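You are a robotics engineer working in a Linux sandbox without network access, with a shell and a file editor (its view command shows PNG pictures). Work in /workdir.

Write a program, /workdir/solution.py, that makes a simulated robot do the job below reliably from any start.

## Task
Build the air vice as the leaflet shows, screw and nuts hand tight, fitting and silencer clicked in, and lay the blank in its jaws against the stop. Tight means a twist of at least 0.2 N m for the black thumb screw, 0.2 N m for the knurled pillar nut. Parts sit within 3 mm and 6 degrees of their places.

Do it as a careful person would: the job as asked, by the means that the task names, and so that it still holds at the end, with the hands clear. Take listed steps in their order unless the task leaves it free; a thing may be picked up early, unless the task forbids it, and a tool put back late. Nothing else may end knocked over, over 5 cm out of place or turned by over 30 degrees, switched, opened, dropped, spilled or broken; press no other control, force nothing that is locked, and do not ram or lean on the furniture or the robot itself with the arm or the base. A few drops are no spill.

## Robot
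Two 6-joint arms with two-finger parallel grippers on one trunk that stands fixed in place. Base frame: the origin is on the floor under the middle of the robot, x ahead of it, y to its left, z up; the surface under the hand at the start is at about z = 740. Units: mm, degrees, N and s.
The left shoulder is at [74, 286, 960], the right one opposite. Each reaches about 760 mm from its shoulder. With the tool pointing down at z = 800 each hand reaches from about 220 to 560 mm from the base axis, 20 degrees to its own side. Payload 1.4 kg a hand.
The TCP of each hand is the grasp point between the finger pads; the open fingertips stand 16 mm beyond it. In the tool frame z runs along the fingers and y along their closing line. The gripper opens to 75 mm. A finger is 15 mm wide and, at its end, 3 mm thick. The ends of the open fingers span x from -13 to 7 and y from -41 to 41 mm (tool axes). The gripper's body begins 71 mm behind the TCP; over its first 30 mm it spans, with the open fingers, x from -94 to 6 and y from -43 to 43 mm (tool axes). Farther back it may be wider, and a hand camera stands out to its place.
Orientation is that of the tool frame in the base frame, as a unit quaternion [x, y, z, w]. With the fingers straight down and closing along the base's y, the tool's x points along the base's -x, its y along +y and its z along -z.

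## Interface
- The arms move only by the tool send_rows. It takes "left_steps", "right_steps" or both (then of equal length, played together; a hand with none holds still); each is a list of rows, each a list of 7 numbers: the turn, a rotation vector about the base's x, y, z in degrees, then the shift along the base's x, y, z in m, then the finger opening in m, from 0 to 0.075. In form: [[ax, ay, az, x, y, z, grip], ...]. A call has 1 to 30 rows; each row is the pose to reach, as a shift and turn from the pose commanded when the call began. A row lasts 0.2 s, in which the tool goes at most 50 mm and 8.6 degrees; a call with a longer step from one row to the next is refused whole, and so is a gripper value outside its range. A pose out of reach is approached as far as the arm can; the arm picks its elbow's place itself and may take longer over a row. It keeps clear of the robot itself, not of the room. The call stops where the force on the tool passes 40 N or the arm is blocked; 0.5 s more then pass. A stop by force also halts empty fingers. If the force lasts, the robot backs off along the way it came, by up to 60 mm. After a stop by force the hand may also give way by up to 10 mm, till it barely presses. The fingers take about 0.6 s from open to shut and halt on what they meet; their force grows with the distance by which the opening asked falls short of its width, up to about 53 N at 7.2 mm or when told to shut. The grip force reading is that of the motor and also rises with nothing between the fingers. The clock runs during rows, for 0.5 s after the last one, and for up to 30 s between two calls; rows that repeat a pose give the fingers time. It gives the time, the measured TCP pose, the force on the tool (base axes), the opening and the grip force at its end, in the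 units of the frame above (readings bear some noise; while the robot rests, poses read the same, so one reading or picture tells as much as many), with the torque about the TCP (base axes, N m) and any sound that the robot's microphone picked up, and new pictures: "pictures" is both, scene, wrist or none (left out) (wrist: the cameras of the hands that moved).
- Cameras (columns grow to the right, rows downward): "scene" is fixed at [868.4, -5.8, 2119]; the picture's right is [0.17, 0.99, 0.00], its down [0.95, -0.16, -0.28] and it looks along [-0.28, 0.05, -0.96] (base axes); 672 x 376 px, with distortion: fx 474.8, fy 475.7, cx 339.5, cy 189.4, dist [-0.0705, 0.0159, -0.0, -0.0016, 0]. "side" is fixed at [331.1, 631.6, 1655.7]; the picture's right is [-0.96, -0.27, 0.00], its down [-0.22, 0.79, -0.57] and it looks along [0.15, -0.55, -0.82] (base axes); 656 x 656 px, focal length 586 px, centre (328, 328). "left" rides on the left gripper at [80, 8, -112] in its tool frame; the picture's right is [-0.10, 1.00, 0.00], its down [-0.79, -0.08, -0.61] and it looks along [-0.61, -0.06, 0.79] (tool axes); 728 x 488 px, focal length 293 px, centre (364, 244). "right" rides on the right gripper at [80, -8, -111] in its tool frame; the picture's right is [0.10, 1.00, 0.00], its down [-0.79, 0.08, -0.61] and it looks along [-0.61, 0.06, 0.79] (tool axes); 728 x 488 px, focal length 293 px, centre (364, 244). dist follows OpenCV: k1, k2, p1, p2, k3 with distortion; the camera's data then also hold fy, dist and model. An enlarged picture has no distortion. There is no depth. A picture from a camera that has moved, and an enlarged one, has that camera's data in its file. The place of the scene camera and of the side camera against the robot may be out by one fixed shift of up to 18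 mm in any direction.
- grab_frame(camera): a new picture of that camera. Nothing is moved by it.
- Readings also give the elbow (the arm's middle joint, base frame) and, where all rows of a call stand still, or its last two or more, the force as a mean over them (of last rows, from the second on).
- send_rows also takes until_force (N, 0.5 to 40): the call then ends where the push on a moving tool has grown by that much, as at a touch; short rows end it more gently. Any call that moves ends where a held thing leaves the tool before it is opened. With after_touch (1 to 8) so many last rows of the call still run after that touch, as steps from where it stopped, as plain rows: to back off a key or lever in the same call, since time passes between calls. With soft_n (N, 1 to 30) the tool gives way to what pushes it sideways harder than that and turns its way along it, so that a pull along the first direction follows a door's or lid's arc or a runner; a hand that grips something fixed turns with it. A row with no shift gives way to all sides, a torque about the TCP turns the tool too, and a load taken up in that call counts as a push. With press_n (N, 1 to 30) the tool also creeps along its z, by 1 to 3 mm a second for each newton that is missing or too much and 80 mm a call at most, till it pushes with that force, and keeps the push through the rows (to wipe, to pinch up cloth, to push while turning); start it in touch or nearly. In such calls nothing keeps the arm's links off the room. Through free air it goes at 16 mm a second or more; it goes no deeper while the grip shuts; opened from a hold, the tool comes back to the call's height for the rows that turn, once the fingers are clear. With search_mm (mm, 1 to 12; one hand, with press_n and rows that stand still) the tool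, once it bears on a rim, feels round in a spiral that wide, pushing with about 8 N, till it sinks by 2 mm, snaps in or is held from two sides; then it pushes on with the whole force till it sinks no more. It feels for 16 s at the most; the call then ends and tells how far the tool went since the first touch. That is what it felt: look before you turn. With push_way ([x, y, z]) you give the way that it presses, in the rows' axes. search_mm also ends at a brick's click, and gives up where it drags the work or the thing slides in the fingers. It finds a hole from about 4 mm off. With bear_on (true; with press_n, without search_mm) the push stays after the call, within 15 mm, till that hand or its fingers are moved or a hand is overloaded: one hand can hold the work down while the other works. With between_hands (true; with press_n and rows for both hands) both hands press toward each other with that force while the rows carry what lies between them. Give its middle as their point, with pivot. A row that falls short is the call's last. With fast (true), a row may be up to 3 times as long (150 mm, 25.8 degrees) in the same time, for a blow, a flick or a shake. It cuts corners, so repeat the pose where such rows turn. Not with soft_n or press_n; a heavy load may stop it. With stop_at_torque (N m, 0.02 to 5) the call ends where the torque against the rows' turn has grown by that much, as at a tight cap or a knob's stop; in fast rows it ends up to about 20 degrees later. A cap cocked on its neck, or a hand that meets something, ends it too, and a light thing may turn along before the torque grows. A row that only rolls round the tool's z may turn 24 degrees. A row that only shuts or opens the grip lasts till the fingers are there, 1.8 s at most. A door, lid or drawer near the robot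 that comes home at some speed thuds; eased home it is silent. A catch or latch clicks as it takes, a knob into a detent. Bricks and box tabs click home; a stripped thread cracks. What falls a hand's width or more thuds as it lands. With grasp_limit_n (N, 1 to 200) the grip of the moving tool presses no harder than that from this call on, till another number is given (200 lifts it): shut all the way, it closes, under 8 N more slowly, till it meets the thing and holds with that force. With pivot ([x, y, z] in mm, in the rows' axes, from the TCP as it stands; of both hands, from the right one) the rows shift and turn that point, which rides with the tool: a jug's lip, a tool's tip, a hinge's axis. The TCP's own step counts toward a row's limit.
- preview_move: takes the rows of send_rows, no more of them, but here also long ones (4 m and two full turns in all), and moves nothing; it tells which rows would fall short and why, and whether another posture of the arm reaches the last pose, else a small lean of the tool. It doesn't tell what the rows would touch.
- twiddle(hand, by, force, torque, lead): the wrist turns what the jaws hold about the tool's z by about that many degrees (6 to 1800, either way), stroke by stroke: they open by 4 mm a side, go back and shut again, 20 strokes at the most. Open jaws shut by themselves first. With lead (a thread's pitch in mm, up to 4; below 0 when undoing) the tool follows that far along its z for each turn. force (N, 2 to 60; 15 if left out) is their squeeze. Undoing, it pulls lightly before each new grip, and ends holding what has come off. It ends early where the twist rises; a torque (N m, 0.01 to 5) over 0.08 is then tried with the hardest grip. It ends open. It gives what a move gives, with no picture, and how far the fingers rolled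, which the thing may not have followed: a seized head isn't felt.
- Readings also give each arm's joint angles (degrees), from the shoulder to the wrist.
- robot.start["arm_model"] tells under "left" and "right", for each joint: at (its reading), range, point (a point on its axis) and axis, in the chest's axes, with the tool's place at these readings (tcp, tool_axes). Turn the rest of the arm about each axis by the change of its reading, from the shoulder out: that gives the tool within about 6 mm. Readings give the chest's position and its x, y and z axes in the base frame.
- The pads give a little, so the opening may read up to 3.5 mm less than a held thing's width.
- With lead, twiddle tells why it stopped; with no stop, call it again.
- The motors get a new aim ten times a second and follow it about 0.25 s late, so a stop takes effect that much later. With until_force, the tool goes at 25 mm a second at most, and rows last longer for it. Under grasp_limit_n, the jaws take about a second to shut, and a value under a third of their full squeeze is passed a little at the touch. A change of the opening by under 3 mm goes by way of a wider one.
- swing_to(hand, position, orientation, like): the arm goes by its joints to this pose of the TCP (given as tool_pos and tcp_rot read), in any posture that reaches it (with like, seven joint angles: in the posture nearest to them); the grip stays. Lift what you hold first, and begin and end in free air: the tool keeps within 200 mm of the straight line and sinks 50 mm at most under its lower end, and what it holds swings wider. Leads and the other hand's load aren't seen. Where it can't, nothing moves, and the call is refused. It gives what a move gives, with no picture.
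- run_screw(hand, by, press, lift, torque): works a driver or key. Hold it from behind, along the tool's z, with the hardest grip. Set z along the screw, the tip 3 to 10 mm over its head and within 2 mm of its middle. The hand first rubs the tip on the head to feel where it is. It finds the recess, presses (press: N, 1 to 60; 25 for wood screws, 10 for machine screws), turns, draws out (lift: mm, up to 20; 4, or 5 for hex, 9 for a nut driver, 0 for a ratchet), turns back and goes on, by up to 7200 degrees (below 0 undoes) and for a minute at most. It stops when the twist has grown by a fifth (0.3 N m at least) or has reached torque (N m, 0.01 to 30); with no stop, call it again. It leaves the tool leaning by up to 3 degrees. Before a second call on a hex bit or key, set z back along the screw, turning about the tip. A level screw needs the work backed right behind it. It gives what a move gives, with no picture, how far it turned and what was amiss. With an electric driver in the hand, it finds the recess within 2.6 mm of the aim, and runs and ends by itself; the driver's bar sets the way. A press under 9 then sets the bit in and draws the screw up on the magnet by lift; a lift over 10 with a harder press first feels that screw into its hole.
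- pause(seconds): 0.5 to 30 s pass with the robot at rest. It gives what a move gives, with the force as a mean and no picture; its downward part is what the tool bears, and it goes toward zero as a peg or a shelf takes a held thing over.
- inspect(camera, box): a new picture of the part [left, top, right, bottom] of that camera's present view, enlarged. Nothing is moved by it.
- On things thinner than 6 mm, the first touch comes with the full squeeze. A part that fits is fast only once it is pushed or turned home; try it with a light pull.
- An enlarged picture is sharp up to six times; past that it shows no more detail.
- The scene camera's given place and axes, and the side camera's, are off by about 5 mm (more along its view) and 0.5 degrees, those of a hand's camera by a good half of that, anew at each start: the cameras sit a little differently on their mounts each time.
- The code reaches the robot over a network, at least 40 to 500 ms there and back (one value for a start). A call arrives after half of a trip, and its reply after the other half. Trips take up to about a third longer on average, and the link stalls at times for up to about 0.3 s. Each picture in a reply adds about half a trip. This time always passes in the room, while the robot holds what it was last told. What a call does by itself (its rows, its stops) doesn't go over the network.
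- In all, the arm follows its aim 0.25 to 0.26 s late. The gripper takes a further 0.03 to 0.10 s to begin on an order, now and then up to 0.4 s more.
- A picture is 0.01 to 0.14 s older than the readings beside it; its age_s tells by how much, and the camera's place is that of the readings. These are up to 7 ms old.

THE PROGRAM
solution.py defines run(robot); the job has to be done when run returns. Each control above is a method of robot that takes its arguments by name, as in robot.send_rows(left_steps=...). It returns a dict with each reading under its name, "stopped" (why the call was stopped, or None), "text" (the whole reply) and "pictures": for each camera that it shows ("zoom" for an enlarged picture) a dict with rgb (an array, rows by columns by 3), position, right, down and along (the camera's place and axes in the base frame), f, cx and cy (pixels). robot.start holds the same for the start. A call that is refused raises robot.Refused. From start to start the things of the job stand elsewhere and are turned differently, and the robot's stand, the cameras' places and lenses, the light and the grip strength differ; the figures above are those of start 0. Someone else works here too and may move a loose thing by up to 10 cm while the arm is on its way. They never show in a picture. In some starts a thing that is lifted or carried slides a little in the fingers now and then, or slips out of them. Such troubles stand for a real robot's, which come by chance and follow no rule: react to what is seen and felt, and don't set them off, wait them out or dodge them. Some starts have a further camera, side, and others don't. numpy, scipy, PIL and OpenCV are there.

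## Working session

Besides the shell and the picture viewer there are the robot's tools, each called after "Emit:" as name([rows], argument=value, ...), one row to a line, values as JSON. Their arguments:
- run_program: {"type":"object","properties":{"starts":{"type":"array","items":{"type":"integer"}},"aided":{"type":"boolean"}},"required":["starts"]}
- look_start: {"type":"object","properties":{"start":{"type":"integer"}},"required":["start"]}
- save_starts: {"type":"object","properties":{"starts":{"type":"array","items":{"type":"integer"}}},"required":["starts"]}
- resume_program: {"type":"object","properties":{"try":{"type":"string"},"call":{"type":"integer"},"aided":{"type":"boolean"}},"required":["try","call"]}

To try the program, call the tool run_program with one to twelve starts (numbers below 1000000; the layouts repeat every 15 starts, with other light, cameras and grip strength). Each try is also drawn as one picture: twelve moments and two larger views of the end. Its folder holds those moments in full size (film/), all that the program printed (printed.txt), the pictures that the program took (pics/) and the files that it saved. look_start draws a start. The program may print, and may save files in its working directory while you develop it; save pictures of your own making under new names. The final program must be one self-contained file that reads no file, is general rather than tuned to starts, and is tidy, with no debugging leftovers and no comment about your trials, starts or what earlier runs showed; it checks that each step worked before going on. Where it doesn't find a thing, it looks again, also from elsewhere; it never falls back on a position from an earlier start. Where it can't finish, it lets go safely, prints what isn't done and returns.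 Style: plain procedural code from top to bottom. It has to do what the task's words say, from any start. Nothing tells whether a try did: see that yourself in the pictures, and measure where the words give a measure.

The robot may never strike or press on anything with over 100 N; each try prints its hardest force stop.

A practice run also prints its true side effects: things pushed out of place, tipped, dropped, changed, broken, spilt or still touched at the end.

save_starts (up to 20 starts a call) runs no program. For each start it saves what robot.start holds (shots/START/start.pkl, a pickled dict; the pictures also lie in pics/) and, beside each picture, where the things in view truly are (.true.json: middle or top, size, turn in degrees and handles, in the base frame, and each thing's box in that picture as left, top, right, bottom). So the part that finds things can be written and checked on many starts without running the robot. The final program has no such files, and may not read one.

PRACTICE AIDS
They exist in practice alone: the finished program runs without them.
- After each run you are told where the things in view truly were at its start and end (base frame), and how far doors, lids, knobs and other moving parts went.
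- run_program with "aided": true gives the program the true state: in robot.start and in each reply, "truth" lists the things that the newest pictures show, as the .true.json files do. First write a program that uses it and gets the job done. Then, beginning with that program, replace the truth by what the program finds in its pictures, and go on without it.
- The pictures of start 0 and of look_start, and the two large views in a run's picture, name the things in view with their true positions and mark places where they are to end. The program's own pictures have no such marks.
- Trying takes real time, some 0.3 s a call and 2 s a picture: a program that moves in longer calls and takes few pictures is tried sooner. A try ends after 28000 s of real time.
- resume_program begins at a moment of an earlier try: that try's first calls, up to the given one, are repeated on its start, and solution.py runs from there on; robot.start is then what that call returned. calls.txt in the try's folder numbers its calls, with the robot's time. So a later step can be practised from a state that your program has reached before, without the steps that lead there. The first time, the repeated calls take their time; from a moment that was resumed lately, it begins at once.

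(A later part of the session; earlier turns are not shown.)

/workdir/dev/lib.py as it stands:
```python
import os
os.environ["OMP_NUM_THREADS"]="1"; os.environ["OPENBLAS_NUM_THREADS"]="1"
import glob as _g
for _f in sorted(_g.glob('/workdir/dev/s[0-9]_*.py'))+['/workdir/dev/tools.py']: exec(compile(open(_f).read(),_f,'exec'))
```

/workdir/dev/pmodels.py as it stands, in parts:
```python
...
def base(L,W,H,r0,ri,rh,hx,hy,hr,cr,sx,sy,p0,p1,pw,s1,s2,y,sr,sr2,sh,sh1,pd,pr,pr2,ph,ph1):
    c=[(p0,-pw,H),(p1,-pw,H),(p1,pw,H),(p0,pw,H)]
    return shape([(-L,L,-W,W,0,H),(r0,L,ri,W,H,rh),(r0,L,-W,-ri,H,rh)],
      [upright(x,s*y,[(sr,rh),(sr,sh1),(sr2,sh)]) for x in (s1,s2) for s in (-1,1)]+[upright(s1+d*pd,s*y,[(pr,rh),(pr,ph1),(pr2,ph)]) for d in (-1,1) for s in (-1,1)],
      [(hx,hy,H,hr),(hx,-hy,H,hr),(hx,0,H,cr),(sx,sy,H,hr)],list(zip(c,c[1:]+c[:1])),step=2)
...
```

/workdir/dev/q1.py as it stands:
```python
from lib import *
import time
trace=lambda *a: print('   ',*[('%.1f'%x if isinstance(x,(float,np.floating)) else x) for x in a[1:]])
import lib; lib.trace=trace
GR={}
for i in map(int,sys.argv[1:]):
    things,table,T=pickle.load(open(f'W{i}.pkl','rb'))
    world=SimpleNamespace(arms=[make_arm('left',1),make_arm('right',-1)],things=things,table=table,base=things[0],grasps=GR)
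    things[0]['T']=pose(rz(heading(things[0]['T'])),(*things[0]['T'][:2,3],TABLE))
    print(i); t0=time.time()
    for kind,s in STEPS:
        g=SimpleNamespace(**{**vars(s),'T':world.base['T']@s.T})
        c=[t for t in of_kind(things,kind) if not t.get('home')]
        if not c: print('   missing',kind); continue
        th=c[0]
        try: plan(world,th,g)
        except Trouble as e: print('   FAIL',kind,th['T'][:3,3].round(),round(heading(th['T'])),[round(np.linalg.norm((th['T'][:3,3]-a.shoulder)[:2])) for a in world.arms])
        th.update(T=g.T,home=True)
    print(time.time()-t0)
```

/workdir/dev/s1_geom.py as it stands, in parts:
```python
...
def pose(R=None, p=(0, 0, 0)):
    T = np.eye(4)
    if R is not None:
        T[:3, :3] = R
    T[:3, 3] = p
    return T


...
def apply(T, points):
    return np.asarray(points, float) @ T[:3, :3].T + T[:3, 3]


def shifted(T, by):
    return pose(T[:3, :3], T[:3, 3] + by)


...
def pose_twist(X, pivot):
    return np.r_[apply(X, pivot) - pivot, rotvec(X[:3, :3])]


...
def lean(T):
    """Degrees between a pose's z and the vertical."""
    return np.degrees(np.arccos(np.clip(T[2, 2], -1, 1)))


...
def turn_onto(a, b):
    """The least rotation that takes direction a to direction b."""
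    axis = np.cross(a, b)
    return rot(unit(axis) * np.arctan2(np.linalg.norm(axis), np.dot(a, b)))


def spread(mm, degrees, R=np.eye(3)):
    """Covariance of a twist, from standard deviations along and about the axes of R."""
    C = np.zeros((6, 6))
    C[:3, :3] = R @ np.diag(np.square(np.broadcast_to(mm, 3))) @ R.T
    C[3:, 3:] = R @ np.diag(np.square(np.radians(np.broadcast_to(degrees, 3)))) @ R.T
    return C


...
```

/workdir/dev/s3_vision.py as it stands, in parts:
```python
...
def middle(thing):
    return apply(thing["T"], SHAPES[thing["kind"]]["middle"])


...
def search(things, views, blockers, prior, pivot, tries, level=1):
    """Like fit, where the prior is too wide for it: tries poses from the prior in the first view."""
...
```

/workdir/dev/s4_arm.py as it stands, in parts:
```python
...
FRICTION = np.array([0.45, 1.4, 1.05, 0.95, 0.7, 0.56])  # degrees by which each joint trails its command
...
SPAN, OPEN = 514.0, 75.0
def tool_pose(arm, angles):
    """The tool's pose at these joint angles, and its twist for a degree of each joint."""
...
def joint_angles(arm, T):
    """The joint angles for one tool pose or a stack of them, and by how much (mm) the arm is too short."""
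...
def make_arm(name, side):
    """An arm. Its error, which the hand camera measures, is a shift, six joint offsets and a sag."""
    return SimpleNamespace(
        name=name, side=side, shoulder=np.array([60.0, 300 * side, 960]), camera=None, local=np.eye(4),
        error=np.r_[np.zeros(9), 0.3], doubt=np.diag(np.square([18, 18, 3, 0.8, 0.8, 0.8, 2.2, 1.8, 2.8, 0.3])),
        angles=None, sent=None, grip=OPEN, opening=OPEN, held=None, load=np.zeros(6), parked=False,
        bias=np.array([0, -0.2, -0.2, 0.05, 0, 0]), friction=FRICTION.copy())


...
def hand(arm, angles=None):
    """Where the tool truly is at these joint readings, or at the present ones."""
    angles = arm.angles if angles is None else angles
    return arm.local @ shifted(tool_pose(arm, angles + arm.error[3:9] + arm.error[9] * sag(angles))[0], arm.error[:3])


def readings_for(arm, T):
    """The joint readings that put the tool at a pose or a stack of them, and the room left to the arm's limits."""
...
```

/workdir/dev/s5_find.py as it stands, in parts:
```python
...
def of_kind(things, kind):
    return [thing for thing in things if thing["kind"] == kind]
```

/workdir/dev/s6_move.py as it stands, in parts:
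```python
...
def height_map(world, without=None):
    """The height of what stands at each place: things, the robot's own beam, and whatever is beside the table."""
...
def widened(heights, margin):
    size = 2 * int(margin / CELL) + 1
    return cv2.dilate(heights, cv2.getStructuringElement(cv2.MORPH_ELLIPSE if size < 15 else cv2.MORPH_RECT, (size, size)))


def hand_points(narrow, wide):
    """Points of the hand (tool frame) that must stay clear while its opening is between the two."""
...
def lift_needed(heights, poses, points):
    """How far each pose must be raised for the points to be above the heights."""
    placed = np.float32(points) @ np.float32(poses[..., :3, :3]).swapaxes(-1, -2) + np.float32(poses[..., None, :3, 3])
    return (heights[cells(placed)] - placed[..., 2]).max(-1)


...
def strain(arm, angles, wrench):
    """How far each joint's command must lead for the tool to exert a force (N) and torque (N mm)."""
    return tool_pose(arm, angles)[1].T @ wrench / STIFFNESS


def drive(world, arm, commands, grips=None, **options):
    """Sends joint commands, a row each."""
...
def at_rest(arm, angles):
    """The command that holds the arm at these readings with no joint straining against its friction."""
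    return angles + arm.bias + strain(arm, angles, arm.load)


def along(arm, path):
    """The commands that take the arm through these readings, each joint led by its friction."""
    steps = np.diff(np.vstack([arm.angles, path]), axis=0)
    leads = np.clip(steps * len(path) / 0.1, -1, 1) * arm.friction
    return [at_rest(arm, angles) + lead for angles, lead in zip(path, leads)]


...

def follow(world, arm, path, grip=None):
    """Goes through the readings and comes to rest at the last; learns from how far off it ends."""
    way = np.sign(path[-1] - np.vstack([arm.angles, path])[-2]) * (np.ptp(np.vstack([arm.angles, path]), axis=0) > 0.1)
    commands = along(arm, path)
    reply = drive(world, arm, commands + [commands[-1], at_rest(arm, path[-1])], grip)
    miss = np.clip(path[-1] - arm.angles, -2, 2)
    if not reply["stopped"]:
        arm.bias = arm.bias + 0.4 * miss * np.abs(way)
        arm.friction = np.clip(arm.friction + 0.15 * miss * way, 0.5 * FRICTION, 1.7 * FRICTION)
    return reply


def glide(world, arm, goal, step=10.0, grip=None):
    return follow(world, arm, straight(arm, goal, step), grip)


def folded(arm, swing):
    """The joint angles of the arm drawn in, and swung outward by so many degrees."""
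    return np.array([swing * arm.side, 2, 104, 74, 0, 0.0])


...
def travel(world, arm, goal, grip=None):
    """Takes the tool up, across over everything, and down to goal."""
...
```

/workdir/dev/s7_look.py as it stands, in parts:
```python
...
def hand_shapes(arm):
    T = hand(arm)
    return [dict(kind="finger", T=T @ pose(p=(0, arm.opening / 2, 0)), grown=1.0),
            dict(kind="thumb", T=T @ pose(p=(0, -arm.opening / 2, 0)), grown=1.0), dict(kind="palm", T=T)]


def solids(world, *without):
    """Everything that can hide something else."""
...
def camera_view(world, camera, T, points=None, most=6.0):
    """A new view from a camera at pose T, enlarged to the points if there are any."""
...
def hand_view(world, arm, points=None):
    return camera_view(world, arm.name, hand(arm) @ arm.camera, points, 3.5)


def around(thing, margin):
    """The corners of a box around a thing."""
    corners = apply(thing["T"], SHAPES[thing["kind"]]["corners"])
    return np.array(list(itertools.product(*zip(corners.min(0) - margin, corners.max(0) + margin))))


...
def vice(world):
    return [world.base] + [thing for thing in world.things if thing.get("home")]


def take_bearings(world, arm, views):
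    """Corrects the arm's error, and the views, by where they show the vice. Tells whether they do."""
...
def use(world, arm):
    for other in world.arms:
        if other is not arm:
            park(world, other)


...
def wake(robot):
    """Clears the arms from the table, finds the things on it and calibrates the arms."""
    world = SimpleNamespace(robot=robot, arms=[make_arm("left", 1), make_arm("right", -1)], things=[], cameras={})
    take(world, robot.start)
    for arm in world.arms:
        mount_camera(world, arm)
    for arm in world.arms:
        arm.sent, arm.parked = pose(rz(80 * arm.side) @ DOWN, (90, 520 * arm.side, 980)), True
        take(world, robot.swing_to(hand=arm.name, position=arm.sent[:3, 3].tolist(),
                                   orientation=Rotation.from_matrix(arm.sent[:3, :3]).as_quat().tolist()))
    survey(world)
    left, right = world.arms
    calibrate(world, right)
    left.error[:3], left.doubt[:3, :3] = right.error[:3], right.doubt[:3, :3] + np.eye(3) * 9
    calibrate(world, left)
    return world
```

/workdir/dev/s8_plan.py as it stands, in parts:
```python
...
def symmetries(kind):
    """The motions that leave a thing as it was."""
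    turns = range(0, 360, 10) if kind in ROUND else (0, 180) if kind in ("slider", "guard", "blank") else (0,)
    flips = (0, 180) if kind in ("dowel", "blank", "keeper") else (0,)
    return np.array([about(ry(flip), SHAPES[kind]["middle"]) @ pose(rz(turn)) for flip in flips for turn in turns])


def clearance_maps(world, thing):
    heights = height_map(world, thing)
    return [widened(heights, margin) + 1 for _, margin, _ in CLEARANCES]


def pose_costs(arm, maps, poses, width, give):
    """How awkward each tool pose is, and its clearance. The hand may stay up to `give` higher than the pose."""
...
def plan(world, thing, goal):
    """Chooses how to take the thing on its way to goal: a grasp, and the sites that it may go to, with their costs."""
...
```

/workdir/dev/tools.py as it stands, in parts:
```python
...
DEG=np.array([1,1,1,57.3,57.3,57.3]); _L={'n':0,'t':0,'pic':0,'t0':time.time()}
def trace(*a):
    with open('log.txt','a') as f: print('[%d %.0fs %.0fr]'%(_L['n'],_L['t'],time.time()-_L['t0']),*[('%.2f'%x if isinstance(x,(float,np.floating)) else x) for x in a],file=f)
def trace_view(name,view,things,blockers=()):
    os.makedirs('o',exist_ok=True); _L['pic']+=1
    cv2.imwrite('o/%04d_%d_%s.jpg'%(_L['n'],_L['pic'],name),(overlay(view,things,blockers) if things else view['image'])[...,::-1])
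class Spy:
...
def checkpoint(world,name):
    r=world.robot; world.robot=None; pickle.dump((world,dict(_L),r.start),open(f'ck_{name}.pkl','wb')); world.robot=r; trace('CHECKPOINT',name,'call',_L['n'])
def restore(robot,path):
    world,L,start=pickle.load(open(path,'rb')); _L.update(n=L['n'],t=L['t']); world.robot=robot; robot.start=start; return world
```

```bash
cd /workdir/dev && python3 - <<'E'
s=open('s6_move.py').read()
a=s.index('def follow('); b=s.index('def glide(')
s=s[:a]+'''def follow(world, arm, path, grip=None):
    """Goes through the readings and comes to rest at the last."""
    commands = along(arm, path)
    return drive(world, arm, commands + [commands[-1], at_rest(arm, path[-1])], grip)


'''+s[b:]
a=s.index('def folded(')
s=s[:a]+'''def alight(world, arm, goal, height):
    """Comes down on goal from a height, each joint always from the same side, so that its error repeats.

    Gives the readings that it aimed at.
    """
    aim = readings_for(arm, goal)[0]
    J = tool_pose(arm, aim)[1][:3]
    run_up, rise = np.array([-0.8, 0, 3, 0, 0, -2]), np.zeros(6)
    run_up[[1, 3, 4]], rise[[1, 3, 4]] = np.linalg.solve(J[:, [1, 3, 4]], np.c_[-J @ run_up, UP]).T
    end = at_rest(arm, aim) + arm.trim
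    top, lead = end + height * rise, np.sign(run_up) * arm.friction
    commands = [top + np.sign(rise) * arm.friction * (0, 1, 0, 1, 0, 0)] * 2 + [top + run_up + lead] * 2
    commands += [top + share * run_up - lead for share in (0.67, 0.33, 0, 0)]
    steps = np.r_[np.linspace(height, 0, int(height / 3.5) + 2)[1:], 0]
    drive(world, arm, commands + [end + z * rise - np.sign(rise) * arm.friction * (0, 1, 0, 1, 0, 0) for z in steps] + [end])
    return aim


def settle(world, arm, goal, tolerance, height=8.0):
    """Alights on goal in free air till the error is trimmed out."""
    for attempt in range(4):
        miss = alight(world, arm, goal, height) - arm.angles
        arm.trim = np.clip(arm.trim + miss * (0.6 if attempt else 0.9), -4, 4)
        trace("settle", (hand(arm) - goal)[:3, 3], miss)
        if np.linalg.norm((hand(arm) - goal)[:3, 3] * (1, 1, 0.5)) < tolerance:
            break


'''+s[a:]
open('s6_move.py','w').write(s)
s=open('s4_arm.py').read()
s=s.replace("friction=FRICTION.copy())","friction=FRICTION.copy(), trim=np.zeros(6))")
open('s4_arm.py','w').write(s)
s=open('s7_look.py').read()
s=s.replace("things=[], cameras={})","things=[], cameras={}, grasps={})")
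open('s7_look.py','w').write(s)
E
cat > s9_work.py <<'E'


# ---------------------------------------------------------------- taking and putting

WEIGHTS = dict(fixed=3.0, slider=1.5, cylinder=3.5, blank=2.0, keeper=1.0, soft=0.7, screw=0.5, nut=0.5)  # N


def forget(world, thing):
    world.things[:] = [other for other in world.things if other is not thing]


def set_grip(world, arm, *openings):
    return drive(world, arm, [joint_angles(arm, arm.sent)[0]] * len(openings), np.array(openings, float))


def look_closely(world, arm, thing):
    """Corrects a resting thing's pose by the hand camera. Tells whether it is still there."""
    view = hand_view(world, arm, around(thing, 15))
    loose = 0.3 if lean(thing["T"]) < 1 else 5
    result = search([thing], [view], solids(world, thing), spread((3, 3, 0.7), (loose, loose, 2)), middle(thing), 8)
    trace("closely", thing["kind"], result["support"], result["count"], pose_twist(result["X"], middle(thing)) * DEG)
    if result["support"] > 0.45:
        thing["T"] = result["X"] @ thing["T"]
    trace_view("closely", view, [thing], solids(world, thing))
    return result["support"] > 0.45


def pick_up(world, thing, pick):
    """Takes the thing. Tells whether the hand has it."""
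    arm, kind, before = pick.arm, thing["kind"], thing["T"]
    use(world, arm)
    travel(world, arm, shifted(pick.T, 50 * UP), OPEN)
    if not look_closely(world, arm, thing):
        return False
    goal = thing["T"] @ inv(before) @ pick.T
    points = hand_points(pick.width, pick.opening)
    goal = shifted(goal, UP * np.clip(lift_needed(height_map(world, thing) + 1.5, goal, points), 0, 4))
    height = np.clip(lift_needed(widened(height_map(world), 10), goal, points[points[:, 2] > 10]), 5, 30) + 4
    glide(world, arm, shifted(goal, UP * (height + 8)), grip=pick.opening)
    settle(world, arm, shifted(goal, UP * height), 2.0)
    alight(world, arm, goal, height + 4)
    trace("at grasp", pose_twist(inv(goal) @ hand(arm), PAD) * DEG)
    set_grip(world, arm, pick.width + 1, 0, 0)
    trace("gripped", arm.opening, world.reply[arm.name + "_finger_force"], pose_twist(inv(goal) @ hand(arm), PAD) * DEG)
    forget(world, thing)
    arm.held, thing["in_hand"] = thing, inv(hand(arm)) @ thing["T"]
    thing["in_hand"][1, 3] = (inv(goal) @ thing["T"])[1, 3]
    arm.load = np.r_[UP * WEIGHTS.get(kind, 0.2), 0, 0, 0]
    glide(world, arm, shifted(hand(arm), 30 * UP), 4)
    trace("lifted", arm.opening)
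    return True


def sight_held(world, arm, target):
    """Measures how the held thing sits in the hand, and both against the vice if it is to go there."""
    thing, others = arm.held, solids(world, arm.held)
    views = [hand_view(world, arm, np.vstack([around(thing, 8), apply(target.T, UP * target.entry)]))]
    if target.final:
        take_bearings(world, arm, [hand_view(world, arm)] + views)
        others = solids(world, thing)
        views += [camera_view(world, camera, T, around(thing, 15)) for camera, T in world.cameras.items()]
    T = hand(arm)
    result = search([thing], views, others, spread((2.5, 0.8, 2.5), (1.5, 4, 1.5), T[:3, :3]), apply(T, PAD), 12)
    trace("held", thing["kind"], result["support"], result["count"], pose_twist(inv(T) @ result["X"] @ T, PAD) * DEG)
    if result["support"] > 0.4:
        thing["T"] = result["X"] @ thing["T"]
        thing["in_hand"] = inv(T) @ thing["T"]
    for view in views:
        trace_view("held", view, [thing] + vice(world), hand_shapes(arm))
    return result["support"] > 0.4


def hand_for(arm, T):
    """The tool pose that puts the held thing at T."""
    return T @ inv(arm.held["in_hand"])


def nearest_alike(kind, T, near):
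    """Of the poses that look like T, the one nearest to another."""
    if kind in ROUND:
        T = min((T @ S for S in symmetries(kind)[::36]), key=lambda A: -A[:3, 2] @ near[:3, 2])
        return pose(turn_onto(near[:3, 2], T[:3, 2]) @ near[:3, :3], T[:3, 3])
    return max(T @ symmetries(kind), key=lambda A: np.trace(A[:3, :3].T @ near[:3, :3]))


def choose_site(world, arm, sites, width):
    """The best site for the held thing, turned to the best of its symmetries."""
    kind, maps, best = arm.held["kind"], clearance_maps(world, None), None
    for final in (True, False):
        some = [s for s in sites if s.final == final]
        if some:
            alike = np.array([s.T for s in some])[:, None] @ symmetries(kind)
            costs, levels = pose_costs(arm, maps, hand_for(arm, alike), width, some[0].give + 2)
            costs = costs * (1 + final) + [[s.cost] for s in some]
            i = np.unravel_index(costs.argmin(), costs.shape)
            if best is None or costs[i] < best.cost:
                best = SimpleNamespace(**dict(vars(some[i[0]]), T=alike[i], cost=costs[i], gap=CLEARANCES[levels[i]][0]))
    return best
E
cat > ../solution.py <<'E'
import sys
sys.path.insert(0,'/workdir/dev')
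from lib import *
def run(robot):
    world=restore(Spy(robot),'/workdir/runs/013_start12/ck_wake.pkl'); world.grasps={}
    for a in world.arms: a.trim=np.zeros(6); a.friction=FRICTION*1.05; a.bias=np.array([0,-.2,-.2,0,0,0])
    for k in (0,1):
        kind,s=STEPS[k]; goal=SimpleNamespace(**dict(vars(s),T=world.base['T']@s.T))
        th=[t for t in of_kind(world.things,kind) if not t.get('home')][0]
        pick,sites=plan(world,th,goal); arm=pick.arm
        pick_up(world,th,pick)
        t=choose_site(world,arm,sites,pick.width)
        travel(world,arm,shifted(hand_for(arm,t.T),UP*(t.entry+14)))
        sight_held(world,arm,t)
        settle(world,arm,shifted(hand_for(arm,t.T),UP*(t.entry+6)),1.0)
        sight_held(world,arm,t)
        off=lambda:(hand(arm)@th['in_hand']-t.T)[:3,3]
        for i in range(3):
            alight(world,arm,shifted(hand_for(arm,t.T),UP*(t.entry-5)),14); trace('peck',off(),world.reply[arm.name+'_force'])
            if off()[2]<t.entry-2.5: break
        for f in (4,8,12):
            a=arm.angles; drive(world,arm,[at_rest(arm,a)+strain(arm,a,np.r_[0,0,-f*x,0,0,0]) for x in (.5,1,1,1)]); trace('push',f,off(),world.reply[arm.name+'_force'])
        drive(world,arm,[at_rest(arm,arm.angles)]*2)
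        set_grip(world,arm,22); trace('open',off())
        glide(world,arm,shifted(hand(arm),UP*30),4)
        arm.held=None; arm.load=np.zeros(6); th.update(T=t.T,home=True); world.things.append(th)
        v=hand_view(world,arm,around(th,15)); r=search([th],[v],solids(world,th),spread((.5,.5,5),1),middle(th),4); th['T']=r['X']@th['T']; trace('depth',r['support'],(inv(world.base['T'])@th['T'])[:3,3]); trace_view('in',v,vice(world))
    checkpoint(world,'dowels')
E
```

```text
(no output)
```

Emit:
resume_program(try="013_start12", call=38)

```text
start 12: the program ran to its end; ended at 209 s after 56 calls; force stops 0; side effects: none; picture: runs/019_start12/film.png
truly, at the start (base frame, mm): short dowel pin middle [400.0, 61.0, 755.0], turned 158.0 degrees; short dowel pin middle [488.0, 35.0, 755.0], turned -15.0 degrees; fixed jaw middle [467.0, 218.0, 756.0], turned 143.0 degrees; sliding jaw middle [564.0, 458.0, 756.0], turned -68.0 degrees; keeper strip middle [432.0, 430.0, 745.0], turned -67.0 degrees; stepped soft jaw middle [541.0, 317.0, 760.0], turned -1.0 degrees; keeper strip middle [746.0, 103.0, 745.0], turned -14.0 degrees; stepped soft jaw middle [688.0, 296.0, 760.0], turned -150.0 degrees; air cylinder middle [638.0, -175.0, 761.0], turned -77.0 degrees; rod guard middle [753.0, -144.0, 758.0], turned 176.0 degrees; orange tipped stop pin middle [457.0, -183.0, 777.0], turned -90.0 degrees; trial blank middle [620.0, -344.0, 750.0], turned -146.0 degrees; black thumb screw middle [508.0, -393.0, 773.0], turned 143.0 degrees; knurled pillar nut middle [490.0, -36.0, 758.0], turned 152.0 degrees; knurled pillar nut middle [513.0, -147.0, 774.0], turned -90.0 degrees; knurled pillar nut middle [492.0, -193.0, 774.0], turned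 -171.0 degrees
truly, at the end (base frame, mm): short dowel pin middle [602.0, 219.0, 767.0], turned 68.0 degrees; short dowel pin middle [559.0, 216.0, 763.0], turned 156.0 degrees; fixed jaw middle [467.0, 218.0, 756.0], turned 143.0 degrees; sliding jaw middle [564.0, 458.0, 756.0], turned -68.0 degrees; keeper strip middle [432.0, 430.0, 745.0], turned -67.0 degrees; stepped soft jaw middle [541.0, 317.0, 760.0], turned -1.0 degrees; keeper strip middle [746.0, 103.0, 745.0], turned -14.0 degrees; stepped soft jaw middle [688.0, 296.0, 760.0], turned -150.0 degrees; air cylinder middle [638.0, -175.0, 761.0], turned -77.0 degrees; rod guard middle [753.0, -144.0, 758.0], turned 176.0 degrees; orange tipped stop pin middle [457.0, -183.0, 777.0], turned -90.0 degrees; trial blank middle [620.0, -344.0, 750.0], turned -146.0 degrees; black thumb screw middle [508.0, -393.0, 773.0], turned 143.0 degrees; knurled pillar nut middle [490.0, -36.0, 758.0], turned 152.0 degrees; knurled pillar nut middle [513.0, -147.0, 774.0], turned -90.0 degrees; knurled pillar nut middle [492.0, -193.0, 774.0], turned -171.0 degrees
```

```bash
cd /workdir; dev/L; ls runs/019*/o
```

```text
019_start12
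[38 89s 1r] plan dowel left pick 0.09 direct 0.19 0.19 via 1000.00 tilt 24.91 J3 113.27
[40 94s 4r] closely dowel 0.91 157 [0.27 -2.45 1.62 -0.12 0.87 0.03]
[42 99s 7r] settle [1.19 -1.52 1.36] [0.11 0. 0.33 -0.11 0.15 0.17]
[43 102s 8r] settle [0.37 0.26 -0.33] [-0.08 0.07 -0.25 0.42 -0.05 -0.03]
[44 106s 11r] at grasp [0.79 -0.23 -0.44 0.08 0.06 0.21]
[45 108s 12r] gripped 8.20 59.90 [0.75 -0.23 -0.53 0.09 0.06 0.21]
[46 110s 14r] lifted 8.20
[49 115s 19r] bearings left 0.92 1024 [1.32 1.2 1.58 -0.16 -0.15 0.31] [16.33 0.46 0.49 -0.23 0.14 -0. 2.76 -2.46 4.09 0.11]
[50 115s 20r] held dowel 0.91 94 [0.73 -0.07 -0.63 -0.08 -0.05 0.04]
[51 119s 23r] settle [1.12 -0.62 3.84] [0.07 0.46 -0.09 0.1 0.08 0.06]
[52 122s 25r] settle [-2.38 0.16 -3.54] [0.01 -0.29 -0.13 -0.21 -0.02 -0.04]
[53 126s 28r] settle [1.82 -0.42 3.84] [0.04 0.24 0.35 -0.15 0.06 0.07]
[54 129s 32r] settle [1.55 1.14 0.19] [-0.14 -0.24 0.49 -0.12 -0.01 -0.04]
[56 129s 34r] bearings left 0.91 1094 [0.2 -1.63 0.93 -0.15 -0.04 -0.09] [16.64 0.6 0.13 -0.28 0.15 0.17 2.8 -2.45 4.05 0.04]
[57 129s 35r] held dowel 0.86 93 [-0.14 -0.03 0.24 -0.07 0.18 0.03]
[58 134s 38r] peck [2.27 0.02 14.37] [-5.8, 0.3, 1.3]
[59 138s 41r] peck [0.05 -0.12 12.79] [-8.6, 1.2, 0.2]
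[60 141s 44r] peck [1.95 -0.88 14.07] [-9.7, 1.1, 1.1]
[61 143s 46r] push 4 [1.68 -0.62 13.59] [1.4, -0.6, 3.1]
[62 144s 47r] push 8 [1.17 -0.19 11.94] [-0.9, 0.1, 5.5]
[63 146s 48r] push 12 [0.33 -0.3 10.58] [-1.6, -0.5, 9.7]
[65 148s 51r] open [2.4 -0.85 14.86]
[67 151s 53r] depth 0.34 [-115.23 25.45 3.26]
[67 151s 54r] plan dowel left pick 0.00 direct 0.00 0.00 via 1000.00 tilt 0.04 J3 63.56
[69 157s 58r] closely dowel 0.78 130 [-1.47 -1.08 0.03 -0.48 0.18 -0.01]
[71 162s 61r] settle [0.5 0.02 0.09] [-0.05 0.1 -0.18 0.3 -0.05 -0.21]
[72 166s 63r] at grasp [0.44 -2.72 -0.96 0.57 0.2 -0.03]
[73 168s 65r] gripped 8.20 60.00 [0.17 -1.71 -0.92 0.32 0.26 -0.08]
[74 170s 67r] lifted 8.20
[77 176s 74r] bearings left 0.82 750 [1.36 -1.22 0.91 -0.1 -0.06 -0.02] [17.01 0.31 -1.2 -0.27 -0.25 -0.19 2.96 -2.43 4.07 0.21]
[78 176s 75r] held dowel 0.93 75 [-0.05 0.06 0.97 0.15 0.71 -0. ]
[79 181s 78r] settle [2.3 -1.53 0.23] [0.1 -0.29 0.6 0.06 -0.05 0.15]
[80 184s 80r] settle [-1.79 0.95 -0.04] [-0.11 0.14 -0.23 -0.24 -0.15 0.05]
[81 187s 83r] settle [-2.76 0.57 -1.68] [0.02 0.01 -0.39 -0.18 0.04 0.03]
[82 191s 86r] settle [1.1 0.15 2.76] [-0.03 0.18 0.29 -0.24 0.06 -0.05]
[84 191s 87r] bearings left 0.81 770 [0.94 -0.08 0.86 -0.12 -0.11 0.17] [17.16 0.02 -1.96 -0.23 -0.49 -0.39 3.04 -2.42 4.08 0.32]
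[85 191s 88r] held dowel 0.94 76 [0.34 0.01 -0.53 0.14 -0.03 -0. ]
[86 196s 92r] peck [0.56 0.27 13.54] [3.6, -1.5, 1.2]
[87 200s 95r] peck [-0.4 -0.04 7.7 ] [-1.1, 0.0, -1.3]
[88 201s 97r] push 4 [-0.63 -0.97 6.6 ] [2.0, -1.0, 2.4]
[89 202s 98r] push 8 [-1.89 -0.66 -0.54] [1.1, -0.4, 4.2]
[90 204s 100r] push 12 [-2.21 -1.03 -2.12] [-0.7, 0.4, 9.4]
[92 206s 101r] open [0.21 -0.89 1.89]
[94 209s 104r] depth 0.89 [-115.44 -25.86 8.72]
[94 209s 104r] CHECKPOINT dowels call 94
0040_1_closely.jpg
0050_2_held.jpg
0050_3_held.jpg
0057_4_held.jpg
0057_5_held.jpg
0067_6_in.jpg
0069_7_closely.jpg
0078_8_held.jpg
0078_9_held.jpg
0085_10_held.jpg
0085_11_held.jpg
0094_12_in.jpg
```

```bash
cd /workdir; cat mont.py | head -20; d=runs/019_start12/o; python3 mont.py v/m.png 2 1 $d/0057_4* $d/0057_5* $d/0085_10* $d/0085_11*
```

```text
import sys
from PIL import Image
def mont(out,files,cols,scale=1.0):
    ims=[Image.open(f).convert('RGB') if isinstance(f,str) else (f if isinstance(f,Image.Image) else Image.fromarray(f)) for f in files]
    ims=[i.resize((int(i.width*scale),int(i.height*scale)),Image.LANCZOS) for i in ims]
    w=max(i.width for i in ims);h=max(i.height for i in ims)
    W=Image.new('RGB',(w*cols,h*((len(ims)+cols-1)//cols)))
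    for k,i in enumerate(ims): W.paste(i,(w*(k%cols),h*(k//cols)))
    W.save(out)
if __name__=='__main__':
    mont(sys.argv[1],sys.argv[4:],int(sys.argv[2]),float(sys.argv[3]))
```

View /workdir/v/m.png

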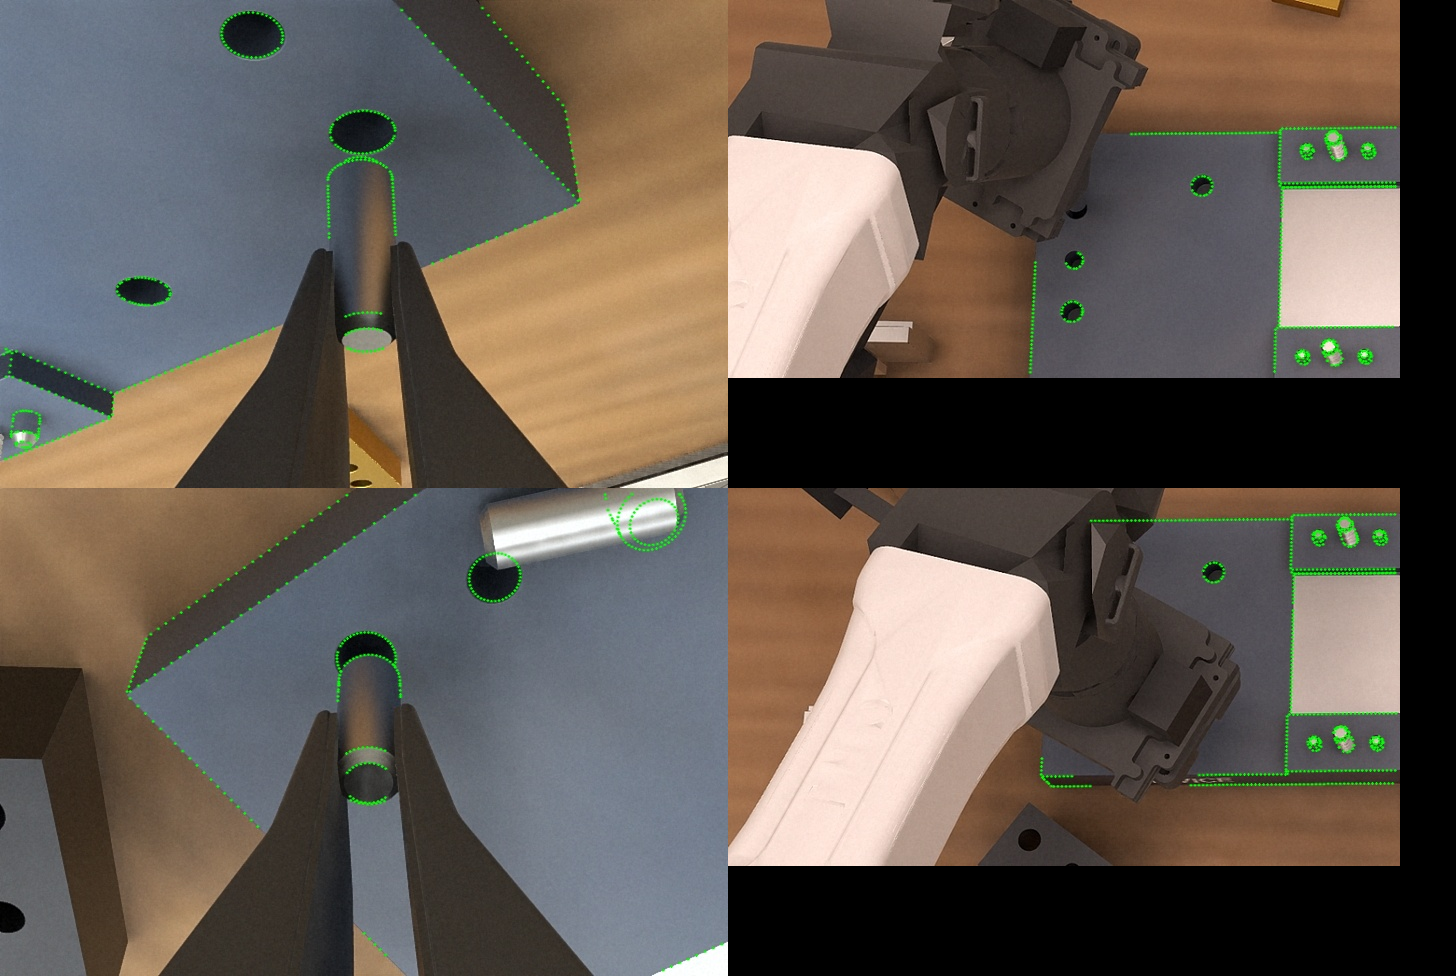

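```bash
cd /workdir
cat > solution.py <<'E'
import sys
sys.path.insert(0,'/workdir/dev')
from lib import *
def run(robot):
    world=restore(Spy(robot),'/workdir/runs/013_start12/ck_wake.pkl'); world.grasps={}
    arm=world.arms[0]; rng=np.random.default_rng(0)
    for a in world.arms: a.trim=np.zeros(6); a.friction=FRICTION*1.05; a.bias=np.array([0,-.2,-.2,0,0,0])
    for r,yaw,tilt in ((540,0,35),):
        G=pose(rz(yaw)@ry(-tilt)@DOWN,(60+r,300,870))
        a0=joint_angles(arm,G)[0]; travel(world,arm,hand(arm,a0)); J=tool_pose(arm,a0)[1][:3]; trace(a0)
        run_up,rise=np.array([-0.8,0,3,0,0,-2]),np.zeros(6)
        run_up[[1,3,4]],rise[[1,3,4]]=np.linalg.solve(J[:,[1,3,4]],np.c_[-J@run_up,UP]).T
        trace(run_up,rise*10)
        def ramp(a,d,n,hold=1,centre=1,pre=2,ease=False):
            e=at_rest(arm,a); L=np.sign(d)*arm.friction
            sh=1-np.arange(1,n+1)/n
            if ease: sh=sh**2
            drive(world,arm,[e+d+L]*pre+[e+d*s-L for s in sh]+[e-L]*hold+[e]*centre)
        V=dict(flick=lambda a:ramp(a,run_up,3), alight=lambda a:alight(world,arm,hand(arm,a),8),
               comb=lambda a:ramp(a,run_up+10*rise,4), slow=lambda a:ramp(a,run_up+10*rise,9), hold=lambda a:ramp(a,run_up+10*rise,4,4),
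               nocentre=lambda a:ramp(a,run_up+10*rise,4,1,0), ease=lambda a:ramp(a,run_up+10*rise,9,1,1,2,True), fast=lambda a:ramp(a,run_up+10*rise,2,3))
        for name,f in V.items():
            E=[]
            for i in range(8):
                a=a0+np.linalg.pinv(J)@rng.normal(0,1,3); f(a); E.append(arm.angles-a)
            E=np.array(E); P=E@J.T
            trace(name,'xyz',P.mean(0).round(1),P.std(0).round(1),'joints',E.mean(0),E.std(0))
E
```

```text
(no output)
```

Emit:
resume_program(try="013_start12", call=38)

```text
start 12: the program ran to its end; ended at 263 s after 65 calls; force stops 0; side effects: none; picture: runs/020_start12/film.png
truly, at the start (base frame, mm): short dowel pin middle [400.0, 61.0, 755.0], turned 158.0 degrees; short dowel pin middle [488.0, 35.0, 755.0], turned -15.0 degrees; fixed jaw middle [467.0, 218.0, 756.0], turned 143.0 degrees; sliding jaw middle [564.0, 458.0, 756.0], turned -68.0 degrees; keeper strip middle [432.0, 430.0, 745.0], turned -67.0 degrees; stepped soft jaw middle [541.0, 317.0, 760.0], turned -1.0 degrees; keeper strip middle [746.0, 103.0, 745.0], turned -14.0 degrees; stepped soft jaw middle [688.0, 296.0, 760.0], turned -150.0 degrees; air cylinder middle [638.0, -175.0, 761.0], turned -77.0 degrees; rod guard middle [753.0, -144.0, 758.0], turned 176.0 degrees; orange tipped stop pin middle [457.0, -183.0, 777.0], turned -90.0 degrees; trial blank middle [620.0, -344.0, 750.0], turned -146.0 degrees; black thumb screw middle [508.0, -393.0, 773.0], turned 143.0 degrees; knurled pillar nut middle [490.0, -36.0, 758.0], turned 152.0 degrees; knurled pillar nut middle [513.0, -147.0, 774.0], turned -90.0 degrees; knurled pillar nut middle [492.0, -193.0, 774.0], turned -171.0 degrees
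truly, at the end (base frame, mm): short dowel pin middle [400.0, 61.0, 755.0], turned 158.0 degrees; short dowel pin middle [488.0, 35.0, 755.0], turned -15.0 degrees; fixed jaw middle [467.0, 218.0, 756.0], turned 143.0 degrees; sliding jaw middle [564.0, 458.0, 756.0], turned -68.0 degrees; keeper strip middle [432.0, 430.0, 745.0], turned -67.0 degrees; stepped soft jaw middle [541.0, 317.0, 760.0], turned -1.0 degrees; keeper strip middle [746.0, 103.0, 745.0], turned -14.0 degrees; stepped soft jaw middle [688.0, 296.0, 760.0], turned -150.0 degrees; air cylinder middle [638.0, -175.0, 761.0], turned -77.0 degrees; rod guard middle [753.0, -144.0, 758.0], turned 176.0 degrees; orange tipped stop pin middle [457.0, -183.0, 777.0], turned -90.0 degrees; trial blank middle [620.0, -344.0, 750.0], turned -146.0 degrees; black thumb screw middle [508.0, -393.0, 773.0], turned 143.0 degrees; knurled pillar nut middle [490.0, -36.0, 758.0], turned 152.0 degrees; knurled pillar nut middle [513.0, -147.0, 774.0], turned -90.0 degrees; knurled pillar nut middle [492.0, -193.0, 774.0], turned -171.0 degrees
```

```bash
cd /workdir; dev/L
```

```text
020_start12
[39 91s 2r] [0. 41.44 77.45 26.11 -0. 0. ]
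[39 91s 2r] [-0.8 -1.34 3. -3.35 -3.13 -2. ] [0. -1.2 0. 0.49 -0. 0. ]
[47 108s 13r] flick xyz [2. -0.2 3.4] [0.7 0.4 0.9] joints [-0.04 -0.2 -0.22 -0.15 -0.1 -0.14] [0.06 0.1 0.28 0.2 0.08 0.1 ]
[55 134s 28r] alight xyz [1.3 -0.2 3.6] [1.1 0.5 2.2] joints [-0.04 -0.43 0.14 -0.35 -0.1 -0.14] [0.07 0.15 0.28 0.19 0.11 0.05]
[63 153s 38r] comb xyz [0.9 0. 2.4] [0.4 0.2 0.7] joints [0. -0.2 -0.09 -0.05 -0.05 -0.14] [0.03 0.11 0.14 0.1 0.06 0.12]
[71 179s 53r] slow xyz [1.2 -0.3 3.3] [0.4 0.5 0.3] joints [-0.04 -0.18 -0.35 0.22 -0.04 -0.05] [0.06 0.16 0.27 0.22 0.07 0.05]
[79 202s 67r] hold xyz [0.9 -0.2 2.3] [0.5 0.6 0.5] joints [0.01 -0.16 -0.17 0.05 0.08 -0.11] [0.06 0.07 0.23 0.19 0.11 0.13]
[87 219s 77r] nocentre xyz [0.7 0.9 1.6] [0.6 0.3 0.7] joints [0.14 -0.12 -0.08 -0.03 0.12 -0.12] [0.06 0.14 0.28 0.22 0.12 0.09]
[95 245s 94r] ease xyz [0.9 -0.1 3.5] [0.3 0.2 0.4] joints [-0.01 -0.27 -0.2 0.14 -0.03 -0.1 ] [0.04 0.04 0.05 0.08 0.07 0.05]
[103 263s 104r] fast xyz [1.9 -0.2 3.5] [0.8 0.4 1.4] joints [0.03 -0.12 -0.43 0.11 0.14 -0.02] [0.07 0.17 0.24 0.18 0.14 0.13]
```

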